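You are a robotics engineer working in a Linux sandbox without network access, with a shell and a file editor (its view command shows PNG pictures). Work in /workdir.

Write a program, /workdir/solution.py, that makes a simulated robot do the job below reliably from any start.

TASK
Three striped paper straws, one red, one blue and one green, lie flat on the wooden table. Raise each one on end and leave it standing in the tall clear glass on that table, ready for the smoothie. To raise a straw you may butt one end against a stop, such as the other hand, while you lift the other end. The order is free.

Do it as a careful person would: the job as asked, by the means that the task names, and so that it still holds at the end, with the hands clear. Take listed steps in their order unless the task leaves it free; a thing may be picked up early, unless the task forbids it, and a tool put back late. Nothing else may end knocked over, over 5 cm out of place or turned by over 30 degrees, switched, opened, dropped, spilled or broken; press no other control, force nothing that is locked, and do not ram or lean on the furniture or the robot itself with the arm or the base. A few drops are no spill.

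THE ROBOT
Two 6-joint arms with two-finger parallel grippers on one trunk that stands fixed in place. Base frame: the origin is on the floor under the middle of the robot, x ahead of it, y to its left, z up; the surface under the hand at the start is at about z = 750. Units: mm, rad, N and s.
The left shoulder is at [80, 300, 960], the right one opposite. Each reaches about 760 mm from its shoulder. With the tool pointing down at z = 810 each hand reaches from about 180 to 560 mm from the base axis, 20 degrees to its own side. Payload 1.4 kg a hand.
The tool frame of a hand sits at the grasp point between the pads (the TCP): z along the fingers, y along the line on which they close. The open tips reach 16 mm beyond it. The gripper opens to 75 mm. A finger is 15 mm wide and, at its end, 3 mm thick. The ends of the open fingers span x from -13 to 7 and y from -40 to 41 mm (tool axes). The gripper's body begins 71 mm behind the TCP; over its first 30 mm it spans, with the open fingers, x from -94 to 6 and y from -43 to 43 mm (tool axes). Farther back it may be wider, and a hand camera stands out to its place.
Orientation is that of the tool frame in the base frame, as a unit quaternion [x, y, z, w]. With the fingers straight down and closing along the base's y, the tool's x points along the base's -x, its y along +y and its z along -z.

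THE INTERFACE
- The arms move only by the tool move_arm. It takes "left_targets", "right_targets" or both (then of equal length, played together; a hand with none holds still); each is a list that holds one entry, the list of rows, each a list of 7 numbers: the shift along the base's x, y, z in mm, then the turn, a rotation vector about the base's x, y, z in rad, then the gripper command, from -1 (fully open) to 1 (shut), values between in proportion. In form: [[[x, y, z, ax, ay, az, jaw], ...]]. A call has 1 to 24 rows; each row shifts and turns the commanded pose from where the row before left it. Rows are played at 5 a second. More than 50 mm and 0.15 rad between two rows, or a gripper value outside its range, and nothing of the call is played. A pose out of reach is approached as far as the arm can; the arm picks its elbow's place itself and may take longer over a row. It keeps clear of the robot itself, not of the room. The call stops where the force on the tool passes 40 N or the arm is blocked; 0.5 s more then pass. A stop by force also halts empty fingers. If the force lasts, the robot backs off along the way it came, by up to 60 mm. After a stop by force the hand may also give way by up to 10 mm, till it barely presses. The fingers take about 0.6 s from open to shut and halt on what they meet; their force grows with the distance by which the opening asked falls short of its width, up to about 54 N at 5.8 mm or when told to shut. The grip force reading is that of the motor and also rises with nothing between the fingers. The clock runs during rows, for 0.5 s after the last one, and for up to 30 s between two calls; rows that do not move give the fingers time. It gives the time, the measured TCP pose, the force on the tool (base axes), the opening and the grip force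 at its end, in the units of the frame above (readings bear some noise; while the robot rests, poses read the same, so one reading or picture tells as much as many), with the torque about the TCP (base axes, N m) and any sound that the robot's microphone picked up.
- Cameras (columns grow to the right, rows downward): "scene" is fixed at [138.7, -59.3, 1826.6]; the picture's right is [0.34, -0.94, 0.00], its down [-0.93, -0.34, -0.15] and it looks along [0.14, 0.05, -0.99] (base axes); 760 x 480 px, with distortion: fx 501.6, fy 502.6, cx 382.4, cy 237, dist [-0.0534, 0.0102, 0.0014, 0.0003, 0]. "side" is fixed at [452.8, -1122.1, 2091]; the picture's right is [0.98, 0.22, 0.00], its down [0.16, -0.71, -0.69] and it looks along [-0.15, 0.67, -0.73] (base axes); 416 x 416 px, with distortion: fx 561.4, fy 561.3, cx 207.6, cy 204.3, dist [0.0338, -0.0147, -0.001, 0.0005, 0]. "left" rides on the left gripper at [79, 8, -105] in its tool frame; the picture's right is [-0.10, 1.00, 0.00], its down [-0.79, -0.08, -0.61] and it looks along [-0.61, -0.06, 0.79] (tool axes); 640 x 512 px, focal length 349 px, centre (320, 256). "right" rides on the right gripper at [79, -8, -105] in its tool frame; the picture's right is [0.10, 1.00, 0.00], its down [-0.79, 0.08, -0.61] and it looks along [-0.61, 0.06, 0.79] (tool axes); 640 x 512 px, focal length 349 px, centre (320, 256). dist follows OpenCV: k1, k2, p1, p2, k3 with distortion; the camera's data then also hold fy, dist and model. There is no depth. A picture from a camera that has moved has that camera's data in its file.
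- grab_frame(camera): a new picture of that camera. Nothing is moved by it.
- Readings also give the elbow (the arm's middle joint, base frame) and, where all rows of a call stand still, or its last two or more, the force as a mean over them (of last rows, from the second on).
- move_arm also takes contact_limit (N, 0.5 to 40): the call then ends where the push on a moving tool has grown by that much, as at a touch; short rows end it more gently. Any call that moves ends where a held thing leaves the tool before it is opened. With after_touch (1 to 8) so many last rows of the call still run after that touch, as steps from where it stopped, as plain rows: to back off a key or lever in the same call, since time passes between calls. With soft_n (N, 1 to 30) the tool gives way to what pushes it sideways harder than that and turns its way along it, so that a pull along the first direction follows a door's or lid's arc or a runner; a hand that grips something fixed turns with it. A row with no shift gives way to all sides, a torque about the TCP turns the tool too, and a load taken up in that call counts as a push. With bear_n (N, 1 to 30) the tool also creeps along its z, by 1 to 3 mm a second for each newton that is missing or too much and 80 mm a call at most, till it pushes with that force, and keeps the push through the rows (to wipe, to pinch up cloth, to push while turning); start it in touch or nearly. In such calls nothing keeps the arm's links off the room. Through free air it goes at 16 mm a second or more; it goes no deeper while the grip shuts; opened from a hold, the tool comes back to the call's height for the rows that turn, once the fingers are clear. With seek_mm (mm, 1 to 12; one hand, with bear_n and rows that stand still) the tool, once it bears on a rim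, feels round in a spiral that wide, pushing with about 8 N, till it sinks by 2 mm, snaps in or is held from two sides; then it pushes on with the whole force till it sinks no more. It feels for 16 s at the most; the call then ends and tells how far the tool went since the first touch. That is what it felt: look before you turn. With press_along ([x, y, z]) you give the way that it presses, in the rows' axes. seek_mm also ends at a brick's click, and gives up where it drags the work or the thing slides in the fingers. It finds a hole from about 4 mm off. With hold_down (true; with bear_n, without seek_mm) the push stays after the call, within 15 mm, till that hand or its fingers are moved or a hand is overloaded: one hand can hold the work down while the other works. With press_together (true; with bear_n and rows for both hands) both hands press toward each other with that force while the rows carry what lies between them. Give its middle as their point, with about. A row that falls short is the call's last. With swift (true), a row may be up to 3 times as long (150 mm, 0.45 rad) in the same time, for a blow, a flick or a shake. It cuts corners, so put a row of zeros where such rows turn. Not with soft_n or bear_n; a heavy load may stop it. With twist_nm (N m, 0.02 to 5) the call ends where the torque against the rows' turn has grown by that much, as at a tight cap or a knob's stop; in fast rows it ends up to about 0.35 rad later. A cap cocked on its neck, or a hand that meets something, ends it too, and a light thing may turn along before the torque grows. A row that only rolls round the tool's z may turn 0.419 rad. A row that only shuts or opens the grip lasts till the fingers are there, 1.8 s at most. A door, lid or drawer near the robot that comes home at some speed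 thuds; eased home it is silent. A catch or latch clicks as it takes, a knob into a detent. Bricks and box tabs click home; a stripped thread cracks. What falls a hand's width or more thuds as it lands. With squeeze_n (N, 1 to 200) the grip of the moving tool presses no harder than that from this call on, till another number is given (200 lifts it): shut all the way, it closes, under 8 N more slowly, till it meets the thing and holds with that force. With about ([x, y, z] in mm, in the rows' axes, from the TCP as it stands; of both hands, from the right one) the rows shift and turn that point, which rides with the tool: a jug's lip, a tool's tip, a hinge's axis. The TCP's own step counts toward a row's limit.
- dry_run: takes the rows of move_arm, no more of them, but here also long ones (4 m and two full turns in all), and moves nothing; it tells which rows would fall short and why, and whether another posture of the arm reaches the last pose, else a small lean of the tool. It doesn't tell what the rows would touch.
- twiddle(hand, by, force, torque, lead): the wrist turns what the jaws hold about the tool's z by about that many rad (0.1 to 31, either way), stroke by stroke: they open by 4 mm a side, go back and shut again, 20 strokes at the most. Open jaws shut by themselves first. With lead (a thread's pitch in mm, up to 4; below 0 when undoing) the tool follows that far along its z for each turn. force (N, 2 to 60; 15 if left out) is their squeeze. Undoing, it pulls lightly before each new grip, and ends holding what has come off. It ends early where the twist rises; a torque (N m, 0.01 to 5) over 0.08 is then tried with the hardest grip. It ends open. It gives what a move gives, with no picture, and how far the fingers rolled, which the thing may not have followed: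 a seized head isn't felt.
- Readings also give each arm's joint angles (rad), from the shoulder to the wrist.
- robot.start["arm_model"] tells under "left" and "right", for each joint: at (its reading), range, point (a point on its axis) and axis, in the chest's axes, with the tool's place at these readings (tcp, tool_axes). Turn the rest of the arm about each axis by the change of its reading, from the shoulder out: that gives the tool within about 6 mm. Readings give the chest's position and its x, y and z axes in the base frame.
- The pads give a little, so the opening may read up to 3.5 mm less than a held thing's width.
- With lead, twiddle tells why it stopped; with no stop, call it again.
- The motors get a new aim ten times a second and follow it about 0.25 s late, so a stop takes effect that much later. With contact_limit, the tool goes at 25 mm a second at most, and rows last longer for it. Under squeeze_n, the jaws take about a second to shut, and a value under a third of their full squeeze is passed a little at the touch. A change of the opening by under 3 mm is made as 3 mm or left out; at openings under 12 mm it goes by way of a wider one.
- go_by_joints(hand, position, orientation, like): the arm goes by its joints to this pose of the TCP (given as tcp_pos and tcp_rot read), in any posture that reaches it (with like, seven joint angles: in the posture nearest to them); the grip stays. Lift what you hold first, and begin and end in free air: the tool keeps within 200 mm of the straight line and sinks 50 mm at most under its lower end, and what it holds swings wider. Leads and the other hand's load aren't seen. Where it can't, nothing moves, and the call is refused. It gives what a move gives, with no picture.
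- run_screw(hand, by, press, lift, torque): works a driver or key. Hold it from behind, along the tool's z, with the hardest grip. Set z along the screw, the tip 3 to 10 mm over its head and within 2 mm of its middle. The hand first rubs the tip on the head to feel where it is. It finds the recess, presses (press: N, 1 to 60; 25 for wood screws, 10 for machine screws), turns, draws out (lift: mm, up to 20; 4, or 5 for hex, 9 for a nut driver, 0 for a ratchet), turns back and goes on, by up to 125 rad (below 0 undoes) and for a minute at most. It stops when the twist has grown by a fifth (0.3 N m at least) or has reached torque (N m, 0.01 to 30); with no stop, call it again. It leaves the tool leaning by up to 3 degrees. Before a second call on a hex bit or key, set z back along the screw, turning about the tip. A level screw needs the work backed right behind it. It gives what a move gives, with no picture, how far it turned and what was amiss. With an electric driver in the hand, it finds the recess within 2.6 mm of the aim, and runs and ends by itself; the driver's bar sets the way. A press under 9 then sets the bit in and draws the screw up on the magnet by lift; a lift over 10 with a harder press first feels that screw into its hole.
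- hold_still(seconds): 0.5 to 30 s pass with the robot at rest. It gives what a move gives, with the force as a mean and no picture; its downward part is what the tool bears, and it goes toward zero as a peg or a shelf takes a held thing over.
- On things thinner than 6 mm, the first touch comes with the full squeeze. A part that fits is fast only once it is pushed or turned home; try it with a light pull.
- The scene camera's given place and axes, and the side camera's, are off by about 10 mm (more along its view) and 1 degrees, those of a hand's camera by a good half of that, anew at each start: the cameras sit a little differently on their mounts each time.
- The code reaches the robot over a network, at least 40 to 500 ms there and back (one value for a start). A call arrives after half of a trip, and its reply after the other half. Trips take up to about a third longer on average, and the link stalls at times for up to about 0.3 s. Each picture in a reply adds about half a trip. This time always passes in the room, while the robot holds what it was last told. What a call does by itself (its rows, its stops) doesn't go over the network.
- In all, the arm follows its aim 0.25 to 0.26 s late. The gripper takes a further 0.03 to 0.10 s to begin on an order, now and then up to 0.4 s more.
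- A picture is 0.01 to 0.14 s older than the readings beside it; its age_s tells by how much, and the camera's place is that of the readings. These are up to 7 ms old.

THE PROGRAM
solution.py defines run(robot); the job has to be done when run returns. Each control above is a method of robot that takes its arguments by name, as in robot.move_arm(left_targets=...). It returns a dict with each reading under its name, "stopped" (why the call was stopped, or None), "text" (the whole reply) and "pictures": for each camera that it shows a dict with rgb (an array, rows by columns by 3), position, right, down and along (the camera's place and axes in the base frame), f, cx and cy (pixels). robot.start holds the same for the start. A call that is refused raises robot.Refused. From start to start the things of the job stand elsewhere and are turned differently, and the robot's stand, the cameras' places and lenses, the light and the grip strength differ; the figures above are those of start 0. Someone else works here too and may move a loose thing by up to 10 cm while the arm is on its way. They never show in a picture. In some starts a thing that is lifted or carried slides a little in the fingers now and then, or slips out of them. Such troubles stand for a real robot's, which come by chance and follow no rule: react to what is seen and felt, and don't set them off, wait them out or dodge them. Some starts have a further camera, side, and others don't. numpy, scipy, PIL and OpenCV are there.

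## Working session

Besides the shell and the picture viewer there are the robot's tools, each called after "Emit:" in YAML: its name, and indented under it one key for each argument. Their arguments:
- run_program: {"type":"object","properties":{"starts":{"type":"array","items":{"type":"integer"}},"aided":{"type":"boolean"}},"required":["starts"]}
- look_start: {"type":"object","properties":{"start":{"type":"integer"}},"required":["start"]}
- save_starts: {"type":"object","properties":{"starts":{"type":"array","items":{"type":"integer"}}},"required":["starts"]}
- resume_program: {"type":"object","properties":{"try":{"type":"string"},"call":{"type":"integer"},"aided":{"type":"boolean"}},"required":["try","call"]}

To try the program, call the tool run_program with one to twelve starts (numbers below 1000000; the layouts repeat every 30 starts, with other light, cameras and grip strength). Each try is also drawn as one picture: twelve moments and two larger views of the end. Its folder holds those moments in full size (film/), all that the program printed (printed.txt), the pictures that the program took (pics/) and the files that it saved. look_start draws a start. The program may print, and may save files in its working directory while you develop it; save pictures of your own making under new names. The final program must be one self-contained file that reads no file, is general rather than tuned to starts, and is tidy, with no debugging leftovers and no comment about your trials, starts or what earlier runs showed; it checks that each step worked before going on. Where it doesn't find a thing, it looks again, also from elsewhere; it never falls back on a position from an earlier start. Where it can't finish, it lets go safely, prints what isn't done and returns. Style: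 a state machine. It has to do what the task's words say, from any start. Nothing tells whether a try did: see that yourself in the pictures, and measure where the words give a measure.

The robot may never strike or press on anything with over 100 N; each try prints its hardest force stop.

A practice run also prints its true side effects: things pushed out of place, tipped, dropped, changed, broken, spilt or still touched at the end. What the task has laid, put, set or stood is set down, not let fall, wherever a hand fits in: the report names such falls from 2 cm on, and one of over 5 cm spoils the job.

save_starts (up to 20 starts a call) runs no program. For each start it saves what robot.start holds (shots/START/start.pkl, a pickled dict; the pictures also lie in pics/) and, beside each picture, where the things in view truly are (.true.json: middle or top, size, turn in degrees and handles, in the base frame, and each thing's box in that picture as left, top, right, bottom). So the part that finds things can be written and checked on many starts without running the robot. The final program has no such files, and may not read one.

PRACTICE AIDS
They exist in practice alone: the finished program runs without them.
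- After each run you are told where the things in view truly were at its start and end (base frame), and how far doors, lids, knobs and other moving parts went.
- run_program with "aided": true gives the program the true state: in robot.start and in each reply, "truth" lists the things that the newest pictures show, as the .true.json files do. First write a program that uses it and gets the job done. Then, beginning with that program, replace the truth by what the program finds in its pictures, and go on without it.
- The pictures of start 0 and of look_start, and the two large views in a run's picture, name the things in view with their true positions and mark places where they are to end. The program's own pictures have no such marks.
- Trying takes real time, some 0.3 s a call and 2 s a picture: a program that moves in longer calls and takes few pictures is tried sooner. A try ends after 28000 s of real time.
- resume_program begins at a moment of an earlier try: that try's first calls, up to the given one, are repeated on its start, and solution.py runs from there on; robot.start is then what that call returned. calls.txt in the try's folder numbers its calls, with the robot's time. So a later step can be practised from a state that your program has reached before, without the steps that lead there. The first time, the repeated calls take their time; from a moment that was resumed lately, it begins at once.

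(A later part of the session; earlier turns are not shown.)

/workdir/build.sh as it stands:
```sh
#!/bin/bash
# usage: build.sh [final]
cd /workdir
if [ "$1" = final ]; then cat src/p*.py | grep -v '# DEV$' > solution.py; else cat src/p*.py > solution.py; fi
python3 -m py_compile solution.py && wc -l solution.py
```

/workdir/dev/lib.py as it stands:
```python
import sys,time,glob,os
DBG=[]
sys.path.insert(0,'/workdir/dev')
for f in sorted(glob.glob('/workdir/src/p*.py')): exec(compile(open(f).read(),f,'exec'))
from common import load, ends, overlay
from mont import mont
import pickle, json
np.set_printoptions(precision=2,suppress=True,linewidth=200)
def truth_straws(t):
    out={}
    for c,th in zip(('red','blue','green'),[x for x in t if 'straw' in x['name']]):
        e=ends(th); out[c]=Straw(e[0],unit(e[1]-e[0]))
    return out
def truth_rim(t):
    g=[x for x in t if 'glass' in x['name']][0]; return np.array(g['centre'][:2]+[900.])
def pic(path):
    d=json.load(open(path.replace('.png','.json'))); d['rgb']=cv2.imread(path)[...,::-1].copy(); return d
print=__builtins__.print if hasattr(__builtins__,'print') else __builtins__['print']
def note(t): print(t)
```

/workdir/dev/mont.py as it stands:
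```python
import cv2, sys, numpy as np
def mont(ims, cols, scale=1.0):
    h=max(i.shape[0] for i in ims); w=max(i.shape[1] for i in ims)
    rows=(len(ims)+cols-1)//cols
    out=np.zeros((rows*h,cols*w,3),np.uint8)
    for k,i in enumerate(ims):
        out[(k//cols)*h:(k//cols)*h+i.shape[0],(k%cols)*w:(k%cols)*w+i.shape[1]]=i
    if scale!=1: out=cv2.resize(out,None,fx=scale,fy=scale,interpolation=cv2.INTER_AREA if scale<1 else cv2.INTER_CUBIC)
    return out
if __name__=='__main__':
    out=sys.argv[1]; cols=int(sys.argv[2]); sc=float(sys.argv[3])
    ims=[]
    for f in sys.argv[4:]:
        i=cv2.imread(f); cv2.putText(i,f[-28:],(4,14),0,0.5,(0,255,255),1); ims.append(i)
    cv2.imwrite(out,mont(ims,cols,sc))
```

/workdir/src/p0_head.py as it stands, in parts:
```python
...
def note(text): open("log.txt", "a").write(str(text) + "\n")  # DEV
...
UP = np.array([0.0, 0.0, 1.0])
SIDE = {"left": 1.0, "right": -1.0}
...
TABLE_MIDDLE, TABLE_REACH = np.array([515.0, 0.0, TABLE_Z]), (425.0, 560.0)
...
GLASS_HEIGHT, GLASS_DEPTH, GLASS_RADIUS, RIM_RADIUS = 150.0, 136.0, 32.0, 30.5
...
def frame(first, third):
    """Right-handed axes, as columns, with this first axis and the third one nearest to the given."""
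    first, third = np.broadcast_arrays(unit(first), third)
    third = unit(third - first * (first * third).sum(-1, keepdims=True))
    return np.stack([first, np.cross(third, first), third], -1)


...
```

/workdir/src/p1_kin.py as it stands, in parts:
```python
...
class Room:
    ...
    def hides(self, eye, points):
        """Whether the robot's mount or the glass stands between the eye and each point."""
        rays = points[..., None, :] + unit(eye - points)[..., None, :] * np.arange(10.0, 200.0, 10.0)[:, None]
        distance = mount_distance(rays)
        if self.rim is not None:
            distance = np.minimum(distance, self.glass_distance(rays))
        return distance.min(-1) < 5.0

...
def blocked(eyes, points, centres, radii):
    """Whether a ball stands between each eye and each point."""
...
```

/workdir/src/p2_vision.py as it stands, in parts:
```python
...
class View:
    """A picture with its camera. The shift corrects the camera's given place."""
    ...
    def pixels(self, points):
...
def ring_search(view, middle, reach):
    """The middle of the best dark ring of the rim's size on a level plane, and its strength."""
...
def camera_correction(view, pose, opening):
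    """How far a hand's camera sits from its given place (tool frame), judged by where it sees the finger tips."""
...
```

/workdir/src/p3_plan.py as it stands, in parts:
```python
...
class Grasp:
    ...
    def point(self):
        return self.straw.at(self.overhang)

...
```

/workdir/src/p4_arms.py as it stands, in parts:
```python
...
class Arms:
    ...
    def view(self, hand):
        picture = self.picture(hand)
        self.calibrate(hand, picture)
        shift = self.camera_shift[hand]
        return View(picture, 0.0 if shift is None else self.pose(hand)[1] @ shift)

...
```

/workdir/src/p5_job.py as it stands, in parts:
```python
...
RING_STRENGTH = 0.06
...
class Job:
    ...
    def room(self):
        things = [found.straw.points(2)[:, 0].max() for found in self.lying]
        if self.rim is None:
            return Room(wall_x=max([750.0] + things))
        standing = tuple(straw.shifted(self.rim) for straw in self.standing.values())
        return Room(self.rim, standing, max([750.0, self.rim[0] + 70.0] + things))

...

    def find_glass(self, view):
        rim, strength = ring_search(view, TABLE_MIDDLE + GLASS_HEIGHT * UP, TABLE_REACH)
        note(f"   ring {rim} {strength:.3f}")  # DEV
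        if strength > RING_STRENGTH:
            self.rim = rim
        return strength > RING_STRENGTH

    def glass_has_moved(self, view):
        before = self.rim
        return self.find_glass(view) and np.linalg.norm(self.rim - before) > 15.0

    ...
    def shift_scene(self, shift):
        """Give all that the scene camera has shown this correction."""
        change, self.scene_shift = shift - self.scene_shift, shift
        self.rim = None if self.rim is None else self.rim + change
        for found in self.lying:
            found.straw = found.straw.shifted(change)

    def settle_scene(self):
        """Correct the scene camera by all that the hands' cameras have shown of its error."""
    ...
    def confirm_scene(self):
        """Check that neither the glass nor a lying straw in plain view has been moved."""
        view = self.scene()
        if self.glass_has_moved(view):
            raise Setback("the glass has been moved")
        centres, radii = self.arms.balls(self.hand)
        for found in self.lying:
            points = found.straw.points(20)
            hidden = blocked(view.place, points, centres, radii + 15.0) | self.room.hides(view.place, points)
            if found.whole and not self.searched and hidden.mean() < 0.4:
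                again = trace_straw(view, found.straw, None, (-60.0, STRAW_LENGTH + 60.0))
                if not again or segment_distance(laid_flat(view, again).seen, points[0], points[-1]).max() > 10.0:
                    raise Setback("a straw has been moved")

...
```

```bash
cd /workdir && python3 - <<'E'
p='src/p5_job.py'
s=open(p).read()
old=s[s.index("    def find_glass(self, view):"):s.index("    def glass_has_moved")]
new='''    def behind_arms(self, view, points, margin=0.0):
        """Whether an arm stands between the camera and each point."""
        balls = [self.arms.balls(hand) for hand in SIDE]
        return np.any([blocked(view.place, points, centres, radii + margin) for centres, radii in balls], axis=0)

    def find_glass(self, view):
        rim, strength = ring_search(view, TABLE_MIDDLE + GLASS_HEIGHT * UP, TABLE_REACH)
        found = strength > RING_STRENGTH and not self.behind_arms(view, rim[None])[0]
        note(f"   ring {rim} {strength:.3f} {found}")  # DEV
        if found:
            self.rim = rim
        return found

'''
s=s.replace(old,new)
s=s.replace('''        centres, radii = self.arms.balls(self.hand)
        for found in self.lying:
            points = found.straw.points(20)
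            hidden = blocked(view.place, points, centres, radii + 15.0) | self.room.hides(view.place, points)
''','''        for found in self.lying:
            points = found.straw.points(20)
            hidden = self.behind_arms(view, points, 15.0) | self.room.hides(view.place, points)
''')
open(p,'w').write(s)
E
./build.sh && cat dev/scan.py
```

```text
1660 solution.py
import sys,re,glob,numpy as np
def nums(s): return [float(x) for x in re.findall(r'-?\d+\.?\d*(?:e-?\d+)?',s)]
for d in sys.argv[1:]:
    out=[]; cur=''
    try: L=open(d+'/log.txt').read().split('\n')
    except FileNotFoundError: continue
    for l in L:
        t=l.strip()
        if t.startswith('plan'):
            if cur: out.append(cur)
            m=re.search(r'plan (\w)\w+ .*pitch (\S+) tilt (\S+) over (\S+) relay (\w)\w+ cost (\S+)',t); cur=f"  {m[1]} p{m[2]} t{m[3]} o{float(m[4]):.0f}{' RELAY' if m[5]=='T' else ''} c{m[6]}"
        elif t.startswith('seen'):
            m=re.search(r'seen (\w)\w+ n(\d+).*moved \[(.*?)\]',t); cur+=f" {m[1]}{m[2]}:{np.linalg.norm(nums(m[3])):.0f}"
        elif t.startswith('touch'):
            m=re.search(r'miss \[(.*?)\] F \[(.*?)\]',t); cur+=f" T{np.linalg.norm(nums(m[1])[:2]):.0f},{nums(m[1])[2]:.0f},F{nums(m[2])[2]:.0f}"
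        elif t.startswith('held'):
            m=re.search(r'pinch \[(.*?)\] way \[(.*?)\]',t); cur+=f" H{nums(m[1])[2]:.0f}/{nums(m[2])[1]:.0f}°"
        elif t.startswith('upright'):
            m=re.search(r'n(\d+) m(\S+) rise (\S+)',t); cur+=f" U{m[1]}r{float(m[3]):.0f}"
        elif t.startswith('inside'):
            m=re.search(r'n(\d+).*off \[(.*?)\]',t); cur+=f" I{m[1]}z{-nums(m[2])[2]:.0f}"
        elif t.startswith('tip [') :
            m=re.search(r' d\[(.*?)\] over (\S+)',t); cur+=f"d{np.linalg.norm(nums(m[1])[:2]):.0f}"; over=m[2]
        elif t.startswith('miss'):
            v=nums(t)[1:]; cur+=f"m{max(np.hypot(*v[0:2]),np.hypot(*v[3:5])):.0f}"
        elif t.startswith('felt'):
            v=nums(re.search(r'\[(.*?)\]',t)[1]); cur+=f" F{len(v)}{'' if len(v)>1 and -(v[-1]+v[-2])<2.1 else '(NO STALL)'}"
        elif t.startswith('tip depth'):
            cur+=f" D{nums(t)[0]:.0f} ov{float(over):.0f}"
        elif t.startswith('in the glass'): cur+=f" ={t.count(',')+1 if chr(39) in t else 0}"
        elif t.startswith('!!') and 'All straws' not in t: cur+=f"\n    {t}\n   "
        elif 'SEARCH' in t or 'LAY_DOWN' in t: cur+=' '+t
        elif t.startswith('aim off'): cur+=f" A{np.linalg.norm(nums(t)):.0f}"
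        elif t=='ignored': cur+=' ign'
    out.append(cur)
    print(d.split('/')[-1]); print('\n'.join(out))
```

Emit:
run_program:
  starts: [19,20,21,22,23,24,25,26,27,29]

```text
start 19: the program ran to its end; ended at 539 s after 319 calls; force stops 7, the hardest at 50 N; side effects: none; picture: runs/011_start19/film.png
truly, at the start (base frame, mm): paper straw middle [279.0, -91.0, 753.0], turned 70.0 degrees; tall glass middle [447.0, -13.0, 825.0], turned 23.0 degrees; paper straw middle [378.0, 239.0, 753.0], turned -154.0 degrees; paper straw middle [202.0, 132.0, 753.0], turned -103.0 degrees; banana middle [560.0, 350.0, 769.0], turned 90.0 degrees
truly, at the end (base frame, mm): paper straw middle [460.0, 3.0, 862.0], turned 56.0 degrees; tall glass middle [447.0, -13.0, 825.0], turned 23.0 degrees; paper straw middle [457.0, -31.0, 862.0], turned 113.0 degrees; paper straw middle [448.0, 8.0, 862.0], turned -85.0 degrees
grasp: the left arm stopped: stopped in row 1 (left hand): the force on the tool passed its limit at 47 N (the readings are from after the stop); the commanded pose is now the measured one
grasp: the left arm stopped: stopped in row 1 (left hand): the force on the tool passed its limit at 48 N (the readings are from after the stop); the commanded pose is now the measured one
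grasp: the left arm stopped: stopped in row 1 (left hand): the force on the tool passed its limit at 46 N (the readings are from after the stop); the commanded pose is now the measured one
grasp: the left arm stopped: stopped in row 1 (left hand): the force on the tool passed its limit at 44 N (the readings are from after the stop); the commanded pose is now the measured one
grasp: the left arm stopped: stopped in row 1 (left hand): the force on the tool passed its limit at 47 N (the readings are from after the stop); the commanded pose is now the measured one
grasp: the left arm stopped: stopped in row 1 (left hand): the force on the tool passed its limit at 50 N (the readings are from after the stop); the commanded pose is now the measured one
grasp: the left arm stopped: stopped in row 1 (left hand): the force on the tool passed its limit at 46 N (the readings are from after the stop); the commanded pose is now the measured one
All straws stand in the glass.

start 20: the program ran to its end; ended at 245 s after 155 calls; force stops 0; side effects: none; picture: runs/011_start20/film.png
truly, at the start (base frame, mm): paper straw middle [434.0, -248.0, 753.0], turned 0.0 degrees; tall glass middle [491.0, -140.0, 825.0], turned -30.0 degrees; paper straw middle [361.0, 123.0, 753.0], turned 47.0 degrees; paper straw middle [270.0, -150.0, 753.0], turned -137.0 degrees; banana middle [600.0, 193.0, 769.0], turned 90.0 degrees
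truly, at the end (base frame, mm): paper straw middle [493.0, -119.0, 862.0], turned 97.0 degrees; tall glass middle [491.0, -140.0, 825.0], turned -30.0 degrees; paper straw middle [498.0, -158.0, 862.0], turned 104.0 degrees; paper straw middle [504.0, -124.0, 862.0], turned -115.0 degrees
All straws stand in the glass.

start 21: the program ran to its end; ended at 230 s after 154 calls; force stops 0; side effects: none; picture: runs/011_start21/film.png
truly, at the start (base frame, mm): paper straw middle [495.0, -88.0, 753.0], turned -49.0 degrees; tall glass middle [448.0, 208.0, 825.0], turned -13.0 degrees; paper straw middle [345.0, 349.0, 753.0], turned -82.0 degrees; paper straw middle [329.0, 80.0, 753.0], turned -45.0 degrees; banana middle [700.0, 448.0, 769.0], turned 90.0 degrees
truly, at the end (base frame, mm): paper straw middle [452.0, 228.0, 862.0], turned -104.0 degrees; tall glass middle [448.0, 208.0, 825.0], turned -13.0 degrees; paper straw middle [458.0, 190.0, 862.0], turned 109.0 degrees; paper straw middle [446.0, 188.0, 862.0], turned -96.0 degrees
All straws stand in the glass.

start 22: the program ran to its end; ended at 274 s after 151 calls; force stops 0; side effects: none; picture: runs/011_start22/film.png
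truly, at the start (base frame, mm): paper straw middle [424.0, -143.0, 753.0], turned -160.0 degrees; tall glass middle [510.0, -17.0, 825.0], turned 51.0 degrees; paper straw middle [311.0, 163.0, 753.0], turned -84.0 degrees; paper straw middle [225.0, -5.0, 753.0], turned -79.0 degrees; banana middle [650.0, 255.0, 769.0], turned 90.0 degrees
truly, at the end (base frame, mm): paper straw middle [510.0, -37.0, 862.0], turned -92.0 degrees; tall glass middle [510.0, -17.0, 825.0], turned 51.0 degrees; paper straw middle [521.0, -35.0, 862.0], turned -65.0 degrees; paper straw middle [523.0, -3.0, 862.0], turned 47.0 degrees
All straws stand in the glass.

start 23: the program ran to its end; ended at 287 s after 198 calls; force stops 0; side effects: none; picture: runs/011_start23/film.png
truly, at the start (base frame, mm): paper straw middle [529.0, -209.0, 753.0], turned 150.0 degrees; tall glass middle [542.0, -64.0, 825.0], turned -62.0 degrees; paper straw middle [526.0, 252.0, 753.0], turned -141.0 degrees; paper straw middle [368.0, 8.0, 753.0], turned -49.0 degrees; banana middle [702.0, 300.0, 769.0], turned 90.0 degrees
truly, at the end (base frame, mm): paper straw middle [542.0, -85.0, 862.0], turned -93.0 degrees; tall glass middle [542.0, -64.0, 825.0], turned -62.0 degrees; paper straw middle [551.0, -82.0, 862.0], turned 111.0 degrees; paper straw middle [551.0, -46.0, 862.0], turned -115.0 degrees
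All straws stand in the glass.

start 24: the program ran to its end; ended at 217 s after 145 calls; force stops 0; side effects: none; picture: runs/011_start24/film.png
truly, at the start (base frame, mm): paper straw middle [272.0, -148.0, 753.0], turned -126.0 degrees; tall glass middle [478.0, 35.0, 825.0], turned -110.0 degrees; paper straw middle [327.0, 156.0, 753.0], turned -101.0 degrees; paper straw middle [242.0, 51.0, 753.0], turned -64.0 degrees; banana middle [600.0, 383.0, 769.0], turned 90.0 degrees
truly, at the end (base frame, mm): paper straw middle [477.0, 56.0, 862.0], turned -71.0 degrees; tall glass middle [478.0, 35.0, 825.0], turned -110.0 degrees; paper straw middle [493.0, 49.0, 862.0], turned 55.0 degrees; paper straw middle [485.0, 16.0, 862.0], turned -78.0 degrees
All straws stand in the glass.

start 25: the program ran to its end; ended at 383 s after 222 calls; force stops 0; side effects: none; picture: runs/011_start25/film.png
truly, at the start (base frame, mm): paper straw middle [495.0, -228.0, 753.0], turned -108.0 degrees; tall glass middle [505.0, -59.0, 825.0], turned -124.0 degrees; paper straw middle [533.0, 226.0, 753.0], turned 12.0 degrees; paper straw middle [471.0, 59.0, 753.0], turned -178.0 degrees; banana middle [717.0, 300.0, 769.0], turned 90.0 degrees
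truly, at the end (base frame, mm): paper straw middle [513.0, -40.0, 862.0], turned 82.0 degrees; tall glass middle [505.0, -59.0, 825.0], turned -124.0 degrees; paper straw middle [510.0, -79.0, 862.0], turned -76.0 degrees; paper straw middle [487.0, -58.0, 861.0], turned -153.0 degrees
All straws stand in the glass.

start 26: the program ran to its end; ended at 271 s after 160 calls; force stops 0; side effects: none; picture: runs/011_start26/film.png
truly, at the start (base frame, mm): paper straw middle [388.0, -157.0, 753.0], turned 54.0 degrees; tall glass middle [581.0, 40.0, 825.0], turned -142.0 degrees; paper straw middle [309.0, 296.0, 753.0], turned -13.0 degrees; paper straw middle [239.0, 55.0, 753.0], turned -118.0 degrees; banana middle [650.0, 283.0, 769.0], turned 90.0 degrees
truly, at the end (base frame, mm): paper straw middle [583.0, 61.0, 862.0], turned 107.0 degrees; tall glass middle [581.0, 40.0, 825.0], turned -142.0 degrees; paper straw middle [589.0, 22.0, 862.0], turned -63.0 degrees; paper straw middle [593.0, 59.0, 862.0], turned -90.0 degrees
All straws stand in the glass.

start 27: the program ran to its end; ended at 261 s after 152 calls; force stops 0; side effects: none; picture: runs/011_start27/film.png
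truly, at the start (base frame, mm): paper straw middle [273.0, -140.0, 753.0], turned -148.0 degrees; tall glass middle [462.0, 6.0, 825.0], turned -68.0 degrees; paper straw middle [313.0, 157.0, 753.0], turned 70.0 degrees; paper straw middle [209.0, 91.0, 753.0], turned -93.0 degrees; banana middle [604.0, 300.0, 769.0], turned 90.0 degrees
truly, at the end (base frame, mm): paper straw middle [477.0, 18.0, 862.0], turned -135.0 degrees; tall glass middle [462.0, 6.0, 825.0], turned -68.0 degrees; paper straw middle [470.0, -13.0, 862.0], turned 103.0 degrees; paper straw middle [457.0, -14.0, 862.0], turned -106.0 degrees
All straws stand in the glass.

start 29: the program ran to its end; ended at 264 s after 178 calls; force stops 0; side effects: none; picture: runs/011_start29/film.png
truly, at the start (base frame, mm): paper straw middle [449.0, -193.0, 753.0], turned 57.0 degrees; tall glass middle [470.0, -33.0, 825.0], turned 94.0 degrees; paper straw middle [406.0, 193.0, 753.0], turned 92.0 degrees; paper straw middle [306.0, 20.0, 753.0], turned 124.0 degrees; banana middle [632.0, 250.0, 769.0], turned 90.0 degrees
truly, at the end (base frame, mm): paper straw middle [478.0, -15.0, 862.0], turned 60.0 degrees; tall glass middle [470.0, -33.0, 825.0], turned 94.0 degrees; paper straw middle [482.0, -39.0, 858.0], turned 19.0 degrees; paper straw middle [463.0, -26.0, 857.0], turned -55.0 degrees
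All straws stand in the glass.
```

```bash
cd /workdir && python3 dev/scan.py runs/011_* | cut -c1-170; grep -n -B9 -A3 "!!" runs/011_start19/log.txt | cut -c1-220 | head -70
```

```text
011_start19
  l p0 t0 o20 c0.0 g14:42 g10:6 g10:3
    !! grasp: the left arm stopped: stopped in row 1 (left hand): the force on the tool passed its limit at 47 N (the readings are from after the stop); the commanded pos
   
  r p0 t0 o20 c0.0 r11:13 r11:8 r10:3 T1,-0,F4 H12/-2° H12/-2° A4 U18r14d27 U19r0d2 U21r1d1m1 I20z-0d0m2 I18z2d0m1 F8 D141 ov21 =1
  l p0 t0 o20 c0.2 b11:14 b10:7 b10:3 T2,4,F11 H16/-5° H19/-6° A1 U17r19d25 U19r0d2m5 I18z1d1m3 I18z3d2m2 F7 D137 ov22 =2
  l p0 t-5 o20 c0.5 g13:13 g10:6 g10:3
    !! grasp: the left arm stopped: stopped in row 1 (left hand): the force on the tool passed its limit at 48 N (the readings are from after the stop); the commanded pos
   
  l p0 t-5 o20 c0.7 g13:11 g9:7 g10:3 T0,2,F36
    !! grasp: the left arm stopped: stopped in row 1 (left hand): the force on the tool passed its limit at 46 N (the readings are from after the stop); the commanded pos
   
  l p0 t-5 o20 c1.1 g13:8 g9:6 g10:2 T1,2,F37
    !! grasp: the left arm stopped: stopped in row 1 (left hand): the force on the tool passed its limit at 44 N (the readings are from after the stop); the commanded pos
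   
  l p10 t-5 o45 RELAY c7.8 g14:4 g10:8 g10:3
    !! grasp: the left arm stopped: stopped in row 1 (left hand): the force on the tool passed its limit at 47 N (the readings are from after the stop); the commanded pos
   
  l p10 t-10 o70 RELAY c8.8 g18:4 g12:7 g13:3
    !! grasp: the left arm stopped: stopped in row 1 (left hand): the force on the tool passed its limit at 50 N (the readings are from after the stop); the commanded pos
   
  l p10 t-5 o45 RELAY c7.7 g14:4 g10:8 g10:3
    !! grasp: the left arm stopped: stopped in row 1 (left hand): the force on the tool passed its limit at 46 N (the readings are from after the stop); the commanded pos
   
  r p-10 t-10 o45 RELAY c10.3 g14:25 g14:8 g13:4 T1,2,F6 H13/-13° [420] LAY_DOWN F9
  r p0 t0 o20 c0.1 g12:5 g10:7 g10:3 T0,0,F6 H13/-4° H13/-4° A1 U15r18d30 U19r-1d2 U21r-0d4m3 I19z0d0m2 I18z1d3m2 F8 D139 ov21 =3
011_start20
  r p0 t0 o20 c0.0 g9:37 g10:4 g10:2 T3,1,F4 H13/-3° H12/-3° A1 U18r8d7 U22r-9d3m3 I22z-0d1m2 I20z0d1m3 F9 D143 ov10 =1
  l p0 t0 o20 c0.4 b13:4 b10:2 b10:1 T1,-1,F6 H12/-1° H13/2° A2 U19r-3d1 U19r0d1m2 I19z0d0m2 I19z1d0m1 F7 D135 ov20 =2
  r p0 t0 o20 c0.7 r8:3 r10:1 r10:3 T1,-1,F3 H13/-2° H12/-2° A0 U16r13d9 U22r-9d2m4 I20z0d2m1 I19z-0d1m2 F8 D141 ov11 =3
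011_start21
  l p0 t0 o20 c0.0 b13:23 b10:6 b10:3 T0,-1,F7 H12/0° H13/0° A5 U19r-9d13 U19r-0d1m1 I18z-0d1m2 I17z1d0m1 F7 D135 ov19 =1
  r p0 t0 o20 c0.4 r12:16 r10:4 r10:3 T0,-0,F3 H11/0° H12/-0° A2 U19r-24d21 U19r-1d4m5 I18z-0d1m3 I19z-2d0m2 F8 D138 ov19 =2
  l p0 t0 o20 c0.2 g14:27 g9:3 g9:3 T1,-1,F5 H12/3° H13/3° A4 U17r-7d14 U19r-1d2m3 I18z-0d0m2 I19z1d0m2 F6 D134 ov19 =3
011_start22
  l p0 t0 o20 c0.0 b11:7 b9:3 b9:1 T3,-0,F5 H12/0° H12/-0° A2 U19r-12d2 U19r1d2m1 I19z-1d0m1 I18z-0d1m1 F9 D138 ov20 =1
  l p0 t0 o20 c0.2 g12:9 g9:2 g9:2 T1,-0,F5 H13/1° H12/0° A2 U19r-10d3 U19r0d1m3 I19z-0d0m2 I18z0d0m1 F7 D138 ov20 =2
  l p0 t-10 o20 c2.1 r11:12 r9:2 r9:1 T3,0,F5 H13/-0° H14/-0° A2 U19r-5d3 U19r0d1m0 I18z1d0m1 I21z0d0m2 F7 D135 ov20 =3
011_start23
  r p0 t0 o20 c0.0 g14:14 g10:2 g10:2 T1,1,F8 H15/3° H16/2° A5 U19r-14d9 U19r0d2m2 I17z-0d0m2 I18z0d0m1 F7 D138 ov20 =1
  l p-10 t5 o20 c2.0 b14:15 b10:4 b10:3 T1,0,F8 H14/-11° H14/-12° A2 U18r-16d6 U19r-1d1m2 I18z-0d1m1 I18z1d1m2 F7 D138 ov19 =2
  r p0 t0 o130 RELAY c4.9 r22:11 r22:3 r21:4 T3,1,F2 H14/0° [183] LAY_DOWN F9
  l p0 t0 o20 c0.0 r14:18 r10:7 r9:2 T1,0,F5 H13/2° H14/3° A2 U19r-19d6 U19r-1d3m4 I19z-0d0m1 I18z2d1m3 F8 D139 ov19 =3
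011_start24
  l p0 t0 o20 c0.0 g12:2 g9:2 g10:1 T0,-0,F5 H12/-1° H14/-1° A2 U18r6d9 U18r-0d1m1 I19z0d0m1 I18z1d0m2 F6 D133 ov20 =1
  l p0 t0 o20 c0.4 b12:3 b10:2 b10:1 T1,-0,F6 H12/-0° H14/0° A1 U18r2d8 U18r0d1m1 I18z-1d0m2 I17z1d0m0 F7 D137 ov20 =2
  r p0 t5 o20 c0.5 r13:8 r10:2 r10:2 T1,-0,F6 H13/0° H14/1° A2 U20r-12d2 U20r-0d2m3 I18z0d2m2 I19z3d0m2 F9 D143 ov19 =3
011_start25
  r p0 t0 o20 c0.7 r13:10 r10:7 r10:3 T0,0,F5 H12/-2° H13/-2° A2 U19r6d7 U19r0d1m2 I18z-1d0m2 I18z1d0m1 F8 D140 ov20 =1
  l p0 t0 o130 RELAY c5.0 b22:2 b21:2 b22:2 T2,1,F4 H13/-0° [117] LAY_DOWN F8
  l p0 t0 o20 c0.3 b13:2 b11:5 b11:1 T1,0,F3 H13/-1° H15/-1° A3 U14r3d6 U19r-0d2m2 I18z-1d2m1 I16z-1d1m1 F6 D133 ov19 =3
  l p0 t5 o100 RELAY c5.4 g22:3 g20:4 g20:2 T1,1,F8 H14/-0° [259] LAY_DOWN F7
  r p0 t0 o20 c0.0 g12:11 g9:7 g10:5 T1,1,F5 H13/3° H13/4° A1 U19r0d1 U20r0d2m1 I18z0d1m2 I21z2d0m2 F8 D142 ov20 =3
011_start26
  l p0 t0 o20 c0.0 b14:21 b9:4 b9:3 T1,-2,F5 H12/2° H13/2° A4 U18r-15d2 U18r0d1m1 I18z0d0m1 I15z2d0m1 F6 D133 ov20 =2
  l p0 t0 o20 c0.6 g10:22 g10:5 g9:4 T1,-0,F9 H11/-0° H11/-1° A2 U19r-20d7 U19r-2d1m4 I19z0d1m2 I19z2d0m2 F8 D141 ov17 =2
  r p-10 t0 o20 c0.9 r14:11 r10:6 r10:2 T1,-1,F4 H13/-8° H14/-8° A3 U17r-19d10 U20r-2d4m6 U20r0d2m1 I19z-1d0m1 I18z-2d1m2 F9 D140 ov18 =3
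011_start27
  l p0 t0 o20 c0.0 b15:17 b10:9 b10:5 T1,0,F7 H13/6° H14/6° A3 U19r-22d13 U19r-1d2m4 I17z-0d2m1 I18z3d3m2 F7 D135 ov18 =1
  l p0 t0 o20 c0.4 r11:25 r11:7 r10:2 T2,-0,F4 H14/-2° H14/-3° A3 U19r-14d4 U18r-2d1m2 I17z0d1m1 I18z2d0m1 F8 D138 ov17 =2
  l p0 t15 o20 c5.0 g15:15 g10:8 g10:5 T1,3,F7 H14/6° H15/5° A2 U19r-8d9 U21r-1d3m4 I19z1d1m1 I20z-0d1m2 F7 D136 ov18 =3
011_start29
  l p0 t0 o20 c0.0 b13:28 b10:3 b9:2 T1,-2,F6 H12/1° H16/-0° A0 U19r-7d10 U19r0d1m2 I19z-0d0m2 I19z-1d1m1 F7 D137 ov20 =1
  l p0 t0 o20 c0.8 g12:8 g9:3 g9:2 T1,-1,F4 H14/2° H13/4° A1 U19r-5d2 U19r0d1m2 I18z0d0m2 I18z1d0m1 F7 D134 ov20 =2
  r p0 t0 o100 RELAY c4.6 r16:9 r18:5 r19:2 T2,-0,F4 H12/-1° [170] LAY_DOWN F9
  r p0 t0 o20 c0.0 r12:2 r10:5 r9:2 T1,-2,F3 H12/-3° H13/-3° A0 U18r2d9 U20r9d1m1 I17z-0d0m1 I19z0d1m1 F7 D135 ov24 =3
10-   seen green n14 m0.13 moved [-35.5  22.9  -3.3] slide -0.2/14.0 slope 0.6 yaw 0.4 z 749.7
11-   ring [471.  -30.5 900. ] 0.118 True
12-   seen green n10 m0.10 moved [ 4.9 -3.7 -1.4] slide -0.8/-3.3 slope 1.0 yaw 0.4 z 748.4
13-   ring [435.   -6.5 900. ] 0.115 True
14-   seen green n10 m0.12 moved [2.8 0.5 0.1] slide -0.8/0.3 slope 1.0 yaw 0.0 z 748.5
15-[23] GRASP
16-   again [ 0.7 -0.2  3.6]
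17-   again [-1.1 -0.1  2.2]
18-   again [-1.   0.1  2.3]
19:!! grasp: the left arm stopped: stopped in row 1 (left hand): the force on the tool passed its limit at 47 N (the readings are from after the stop); the commanded pose is now the measured one
20-[29] RECOVER
21-[31] SURVEY
22-   ring [453.  -18.5 900. ] 0.119 True
--
126-   seen green n13 m0.10 moved [-8.6  8.7 -3.4] slide -0.2/6.3 slope 0.5 yaw 0.5 z 749.6
127-   ring [444. -17. 900.] 0.100 True
128-   seen green n10 m0.14 moved [ 5.4 -3.2 -1. ] slide -0.2/-2.1 slope 1.3 yaw 0.1 z 748.6
129-   ring [435.  -8. 900.] 0.102 True
130-   seen green n10 m0.10 moved [ 2.6 -0.3 -0.2] slide -0.8/-0.6 slope 1.1 yaw 0.0 z 748.4
131-[225] GRASP
132-   again [ 0.6 -0.4  3.4]
133-   again [-0.8 -0.1  2.2]
134-   again [-0.9  0.1  2. ]
135:!! grasp: the left arm stopped: stopped in row 1 (left hand): the force on the tool passed its limit at 48 N (the readings are from after the stop); the commanded pose is now the measured one
136-[232] RECOVER
137-[234] SURVEY
138-   ring [441. -17. 900.] 0.098 True
--
144-   ring [442.5 -17.  900. ] 0.099 True
145-   seen green n9 m0.13 moved [ 5.  -4.2 -1.1] slide -0.2/-3.2 slope 1.2 yaw 0.1 z 748.8
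146-   ring [435.  -8. 900.] 0.102 True
147-   seen green n10 m0.15 moved [ 3.   1.4 -0.6] slide -0.8/1.2 slope 1.4 yaw 0.1 z 748.1
148-[256] GRASP
149-   again [ 1.8 -1.   3.6]
150-   again [ 0.3 -0.6  2.4]
151-   again [ 0.1 -0.4  2.2]
152-   touch miss [ 0.1 -0.4  2.3] F [-5.9, 6.9, 36.5]
153:!! grasp: the left arm stopped: stopped in row 1 (left hand): the force on the tool passed its limit at 46 N (the readings are from after the stop); the commanded pose is now the measured one
154-[264] RECOVER
155-[268] SURVEY
156-   ring [438. -14. 900.] 0.100 True
--
162-   ring [438. -14. 900.] 0.102 True
163-   seen green n9 m0.07 moved [ 5.1 -3.7 -0.8] slide -0.2/-2.6 slope 1.2 yaw 0.0 z 748.7
164-   ring [435.  -8. 900.] 0.102 True
165-   seen green n10 m0.14 moved [2.3 0.4 0. ] slide -0.8/0.1 slope 1.1 yaw 0.0 z 748.7
166-[288] GRASP
167-   again [ 0.2 -1.2  2.7]
168-   again [-0.8 -0.7  1.9]
169-   again [-1.  -0.6  1.8]
170-   touch miss [-0.8 -0.4  1.9] F [-4.8, 6.8, 36.8]
171:!! grasp: the left arm stopped: stopped in row 1 (left hand): the force on the tool passed its limit at 44 N (the readings are from after the stop); the commanded pose is now the measured one
172-[295] RECOVER
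173-[299] SURVEY
174-   ring [435.  -12.5 900. ] 0.104 True
--
179-   seen green n14 m0.12 moved [-2.8 -1.7 -1.7] slide 0.4/-1.8 slope 1.7 yaw 0.6 z 751.3
180-   ring [435.  -12.5 900. ] 0.105 True
181-   seen green n10 m0.09 moved [ 7.8 -2.5 -0.5] slide 0.4/-0.3 slope 2.1 yaw 0.1 z 750.8
182-   ring [432. -14. 900.] 0.100 True
183-   seen green n10 m0.12 moved [ 2.8  1.4 -0.5] slide 0.4/2.3 slope 1.7 yaw 0.1 z 750.2
184-[319] GRASP
185-   again [0.8 0.7 3.8]
186-   again [-0.6  0.4  3.1]
187-   again [-0.7  0.4  3. ]
188:!! grasp: the left arm stopped: stopped in row 1 (left hand): the force on the tool passed its limit at 47 N (the readings are from after the stop); the commanded pose is now the measured one
189-[325] RECOVER
190-[327] SURVEY
191-   ring [435. -14. 900.] 0.102 True
--
```

View /workdir/runs/011_start19/film.png

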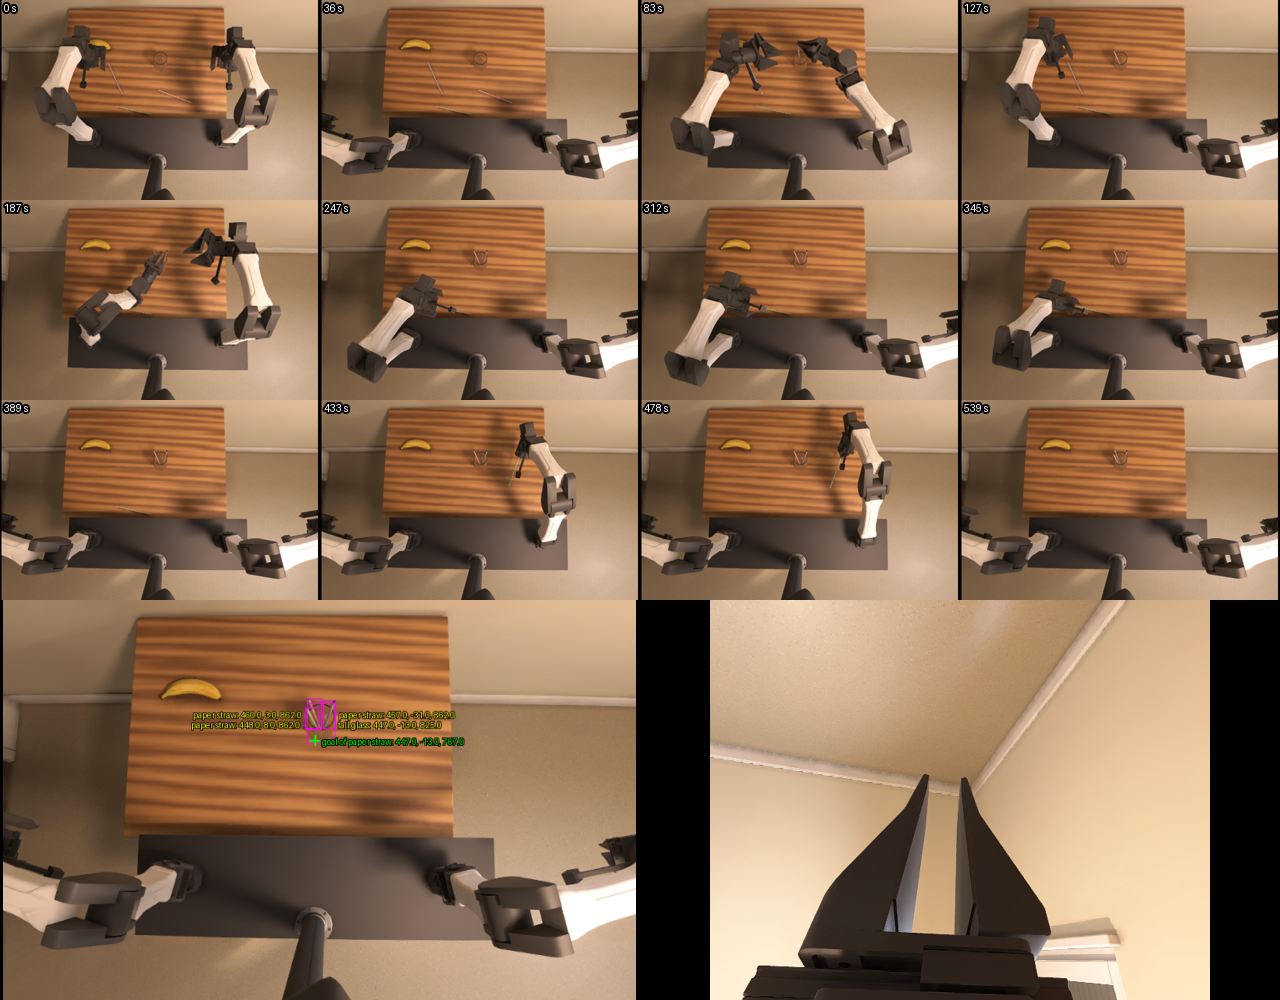

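```bash
cd /workdir && cat > dev/t16.py <<'E'
exec(open('/workdir/dev/lib.py').read())
ims=[]
for d in sys.argv[1:]:
    s=int(d.split('start')[-1])
    for hand in ('left','right'):
        p=pic(f'{d}/pics/000_{hand}.png'); v=View(p)
        # tool pose from the camera pose
        c=np.array([79,8*SIDE[hand],-105.]); 
        R=frame(np.array([-0.10*SIDE[hand],1,0]),np.array([-0.61,-0.06*SIDE[hand],0.79]))
        axes=v.axes@R.T; place=v.place-axes@c
        sh=camera_correction(v,(place,axes),75.0)
        print(s,hand,sh)
        im=p['rgb'].copy()
        if sh is not None:
            v2=View(p,axes@sh)
            for side in (-1,1):
                at=v2.pixels(place+axes@np.array([6,side*39.2,15.5]))
                cv2.circle(im,tuple(int(round(x)) for x in at),2,(0,255,0),-1)
        ims.append(im)
cv2.imwrite('v/a.png',np.vstack([np.hstack(ims[i:i+2]) for i in range(0,len(ims),2)])[...,::-1])
E
python3 dev/t16.py runs/011_start19 runs/011_start27
```

```text
19 left [ 0.7   3.33 -2.9 ]
19 right [2.4  7.8  5.07]
27 left [  3.42 -10.29   3.52]
27 right [ 7.26  0.67 -1.53]
```

View /workdir/v/a.png

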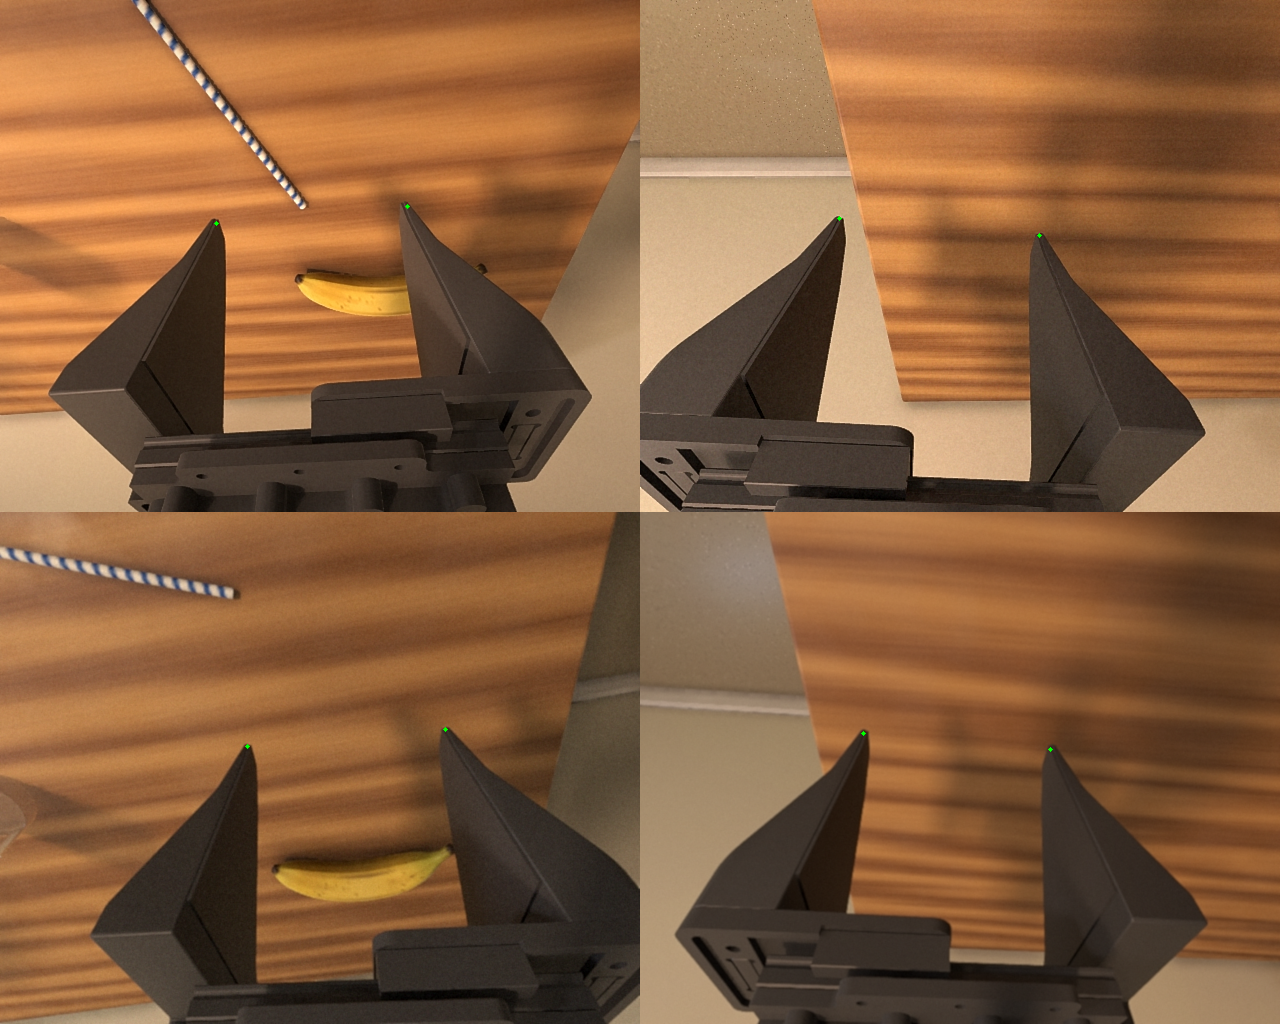

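```bash
cd /workdir && grep -h -B4 "touch miss" runs/01[01]_*/log.txt | grep -E "again|touch" | cut -c1-90 | awk '/again/{a=a" "$NF; next} {print $0, "|", a; a=""}' | sort -t, -k3 -n | awk 'length($0)>0' | grep "| ." ; echo; grep -h -A8 "LAY_DOWN" runs/0{08,09,10,11}_*/log.txt | grep felt | cut -c1-150; echo; grep -h -B1 "tip depth" runs/011_*/log.txt | grep felt | cut -c1-150
```

```text
   touch miss [0.8 0.5 0.8] F [-5.7, -1.4, 1.1] |  1.5]
   touch miss [-0.1  0.5  1.6] F [-2.0, -7.6, 5.7] |  1.8] 1.8] 1.7]
   touch miss [ 1.1 -3.5  1. ] F [0.6, -4.9, 6.4] |  1.4] 1.3]
   touch miss [1.4 0.5 2.6] F [1.3, -1.6, 7.1] |  3.2] 2.7] 2.5]
   touch miss [-0.3  0.5  0.5] F [-13.1, -1.1, 7.5] |  1.5] 1.3] 1.1]
   touch miss [-0.9  0.5  1. ] F [-6.7, 4.4, 7.8] |  1.5] 1.4] 1.3]
   touch miss [0.2 1.  1. ] F [0.1, 3.9, 7.9] |  1.5] 1.2] 1.1]
   touch miss [0.5 1.7 1. ] F [0.3, 3.5, 8.0] |  1.2]
   touch miss [ 3.3 -0.8  1.3] F [5.2, -1.4, 8.4] |  1.5] 1.7] 1.5]
   touch miss [2.3 0.  3.5] F [4.4, 0.0, 10.6] |  3.7] 3.7] 3.6]
   touch miss [ 5.8 -0.3  2.4] F [4.9, 0.4, 11.9] |  3.1] 2.9] 2.6]
   touch miss [ 0.1 -0.4  2.3] F [-5.9, 6.9, 36.5] |  3.6] 2.4] 2.2]
   touch miss [-0.8 -0.4  1.9] F [-4.8, 6.8, 36.8] |  2.7] 1.9] 1.8]

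   felt [-4.9 -2.9 -2.3 -4.4 -3.8 -3.4 -0.1 -0.2] F [-2.3, 1.9, 1.2]
   felt [-1.7 -0.9 -3.8 -2.9 -4.2 -4.3 -0.1 -1.4] F [-0.2, -1.5, 2.6]
   felt [-3.  -3.4 -5.6 -2.2 -3.4 -3.5 -0.1 -0.3] F [-1.8, 3.1, 2.4]
   felt [-3.8 -4.  -4.3 -4.3 -3.3 -4.  -1.4 -0.5] F [1.1, -0.4, 2.5]
   felt [-4.  -3.9 -5.4 -2.5 -4.  -3.4 -0.3 -0.1] F [-1.1, -0.9, 2.3]
   felt [-1.6 -4.6 -2.1 -2.7 -3.3 -0.6 -0.3] F [-3.0, 1.1, 4.2]
   felt [-2.6 -2.5 -3.4 -2.4 -3.2 -3.4 -0.2 -0.3] F [-0.7, 1.7, 2.7]
   felt [-2.2 -3.9 -3.3 -5.6 -2.6 -2.1 -0.5  0.1] F [-1.4, 1.2, 3.3]
   felt [-4.3 -3.8 -4.  -4.1 -4.9 -0.4 -0.1] F [1.6, 1.4, 3.6]
   felt [-4.  -3.3 -4.4 -3.8 -4.9 -1.9 -2.  -0.3 -0.2] F [-0.4, 0.1, 4.6]
   felt [-4.3 -3.2 -2.7 -4.5 -3.5 -4.9 -4.1 -0.1 -0.1] F [-2.0, -0.2, 2.9]
   felt [-1.7 -2.9 -4.6 -2.1 -4.3 -1.3 -0.3] F [2.9, -2.5, 1.5]
   felt [-1.3 -3.8 -3.6 -3.  -4.3 -2.4 -0.1 -0.2] F [0.7, 0.1, 3.5]
   felt [-4.9 -3.1 -3.4 -4.4 -4.2 -4.2 -2.1 -0.1 -0.3] F [-0.2, 0.5, 3.6]
   felt [-3.5 -3.2 -4.4 -4.4 -4.3 -3.7 -3.4 -0.1 -0.1] F [-0.4, -0.8, 4.2]
   felt [-3.5 -5.3 -2.5 -3.5 -4.7 -2.5 -3.4 -0.3 -0.3] F [-0.8, -1.3, 3.1]
   felt [-3.4 -3.1 -3.9 -4.5 -4.3 -3.3 -1.5 -0.2] F [-1.6, 0.7, 2.6]
   felt [-1.6 -5.1 -2.9 -2.9 -5.3 -0.8 -0.2] F [0.9, -0.3, 2.9]
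   felt [-4.1 -4.1 -4.2 -4.1 -4.8 -2.4 -3.1  0.  -0.1] F [-0.7, 0.4, 2.9]

   felt [-4.7 -2.7 -4.6 -3.6 -5.6 -3.3 -0.4 -0.1] F [0.9, 0.0, -1.6]
   felt [-4.3 -4.4 -4.3 -2.9 -4.2 -0.3 -0.4] F [1.8, -0.3, -1.8]
   felt [-2.9 -5.  -3.  -4.7 -4.1 -2.5 -0.4 -0.2] F [1.9, 1.2, -3.4]
   felt [-3.6 -4.  -3.8 -4.5 -3.7 -3.5 -2.1 -0.3 -0.2] F [0.1, -0.1, -0.8]
   felt [-4.9 -2.9 -4.2 -4.3 -2.3 -0.4 -0.3] F [-1.3, -0.5, -0.7]
   felt [-4.7 -4.4 -3.8 -4.5 -4.7 -3.2 -0.5 -0.4] F [1.2, 0.7, -1.5]
   felt [-3.7 -4.  -3.9 -3.8 -3.2 -0.4 -0.5] F [1.5, 0.6, -1.5]
   felt [-0.3 -2.6 -5.5 -4.3 -3.2 -2.4 -0.3  0.1] F [-0.6, 0.2, 0.9]
   felt [-4.9 -3.4 -4.2 -3.6 -0.7 -0.5] F [1.8, -0.2, -3.8]
   felt [-4.  -2.9 -4.2 -5.  -2.9 -4.6 -2.1 -0.5 -0.4] F [1.0, -0.2, -1.6]
   felt [-4.3 -4.5 -2.3 -5.5 -3.9 -1.1 -0.4] F [0.1, -1.0, -0.3]
   felt [-4.5 -4.  -3.7 -4.6 -2.2 -0.3 -0.6] F [0.8, 0.2, -0.7]
   felt [-4.3 -4.4 -4.1 -3.9 -4.9 -0.9 -0.1] F [-1.1, -0.8, -1.2]
   felt [-4.5 -4.1 -3.6 -3.9 -2.1 -0.3 -0.3] F [-0.8, 0.7, -0.6]
   felt [-4.4 -4.7 -4.6 -3.2 -4.3 -1.6 -0.4 -0.4] F [0.9, -0.3, 1.2]
   felt [-5.  -3.3 -5.3 -2.8 -1.3 -0.4] F [2.9, -1.2, -3.4]
   felt [-4.6 -4.  -4.  -3.6 -4.3 -1.1 -0.2] F [0.9, -0.6, -0.9]
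   felt [-3.5 -3.8 -4.5 -3.7 -5.1 -3.2 -4.6 -1.  -0.2] F [0.8, 0.5, -0.5]
   felt [-5.  -3.3 -4.  -4.  -2.8 -4.5 -1.2 -0.5] F [1.4, 0.4, -2.0]
   felt [-3.6 -3.7 -4.  -4.9 -1.1 -0.5] F [0.1, -0.7, 1.0]
   felt [-4.4 -3.7 -4.4 -3.1 -4.1 -4.7 -0.9 -0.3] F [2.3, 1.1, -1.2]
   felt [-3.8 -3.6 -3.9 -4.9 -0.7 -0.2] F [1.4, 0.5, -0.8]
   felt [-4.5 -2.9 -5.4 -3.6 -4.8 -3.3 -0.7 -0.4] F [0.8, -0.8, -0.4]
   felt [-4.  -1.8 -4.4 -3.9 -2.3 -3.9 -1.7 -0.4 -0.4] F [-0.4, -0.3, 0.2]
   felt [-3.1 -4.5 -3.9 -5.1 -2.2 -0.5 -0.5] F [1.1, 0.0, -2.6]
   felt [-4.7 -3.5 -3.9 -4.  -4.2 -2.1 -0.4 -0.6] F [0.4, 0.0, -0.5]
   felt [-5.4 -4.3 -3.2 -5.  -3.4 -0.3 -0.3] F [0.0, 0.4, -1.4]
   felt [-4.4 -3.9 -3.8 -3.3 -4.  -0.4 -0.5] F [3.3, -2.5, -2.6]
   felt [-4.1 -4.3 -4.5 -3.8 -2.6 -0.3 -0.2] F [0.1, -0.7, 0.1]
   felt [-3.7 -4.2 -4.5 -3.5 -2.2 -0.7 -0.3] F [-0.5, -1.4, -0.3]
```

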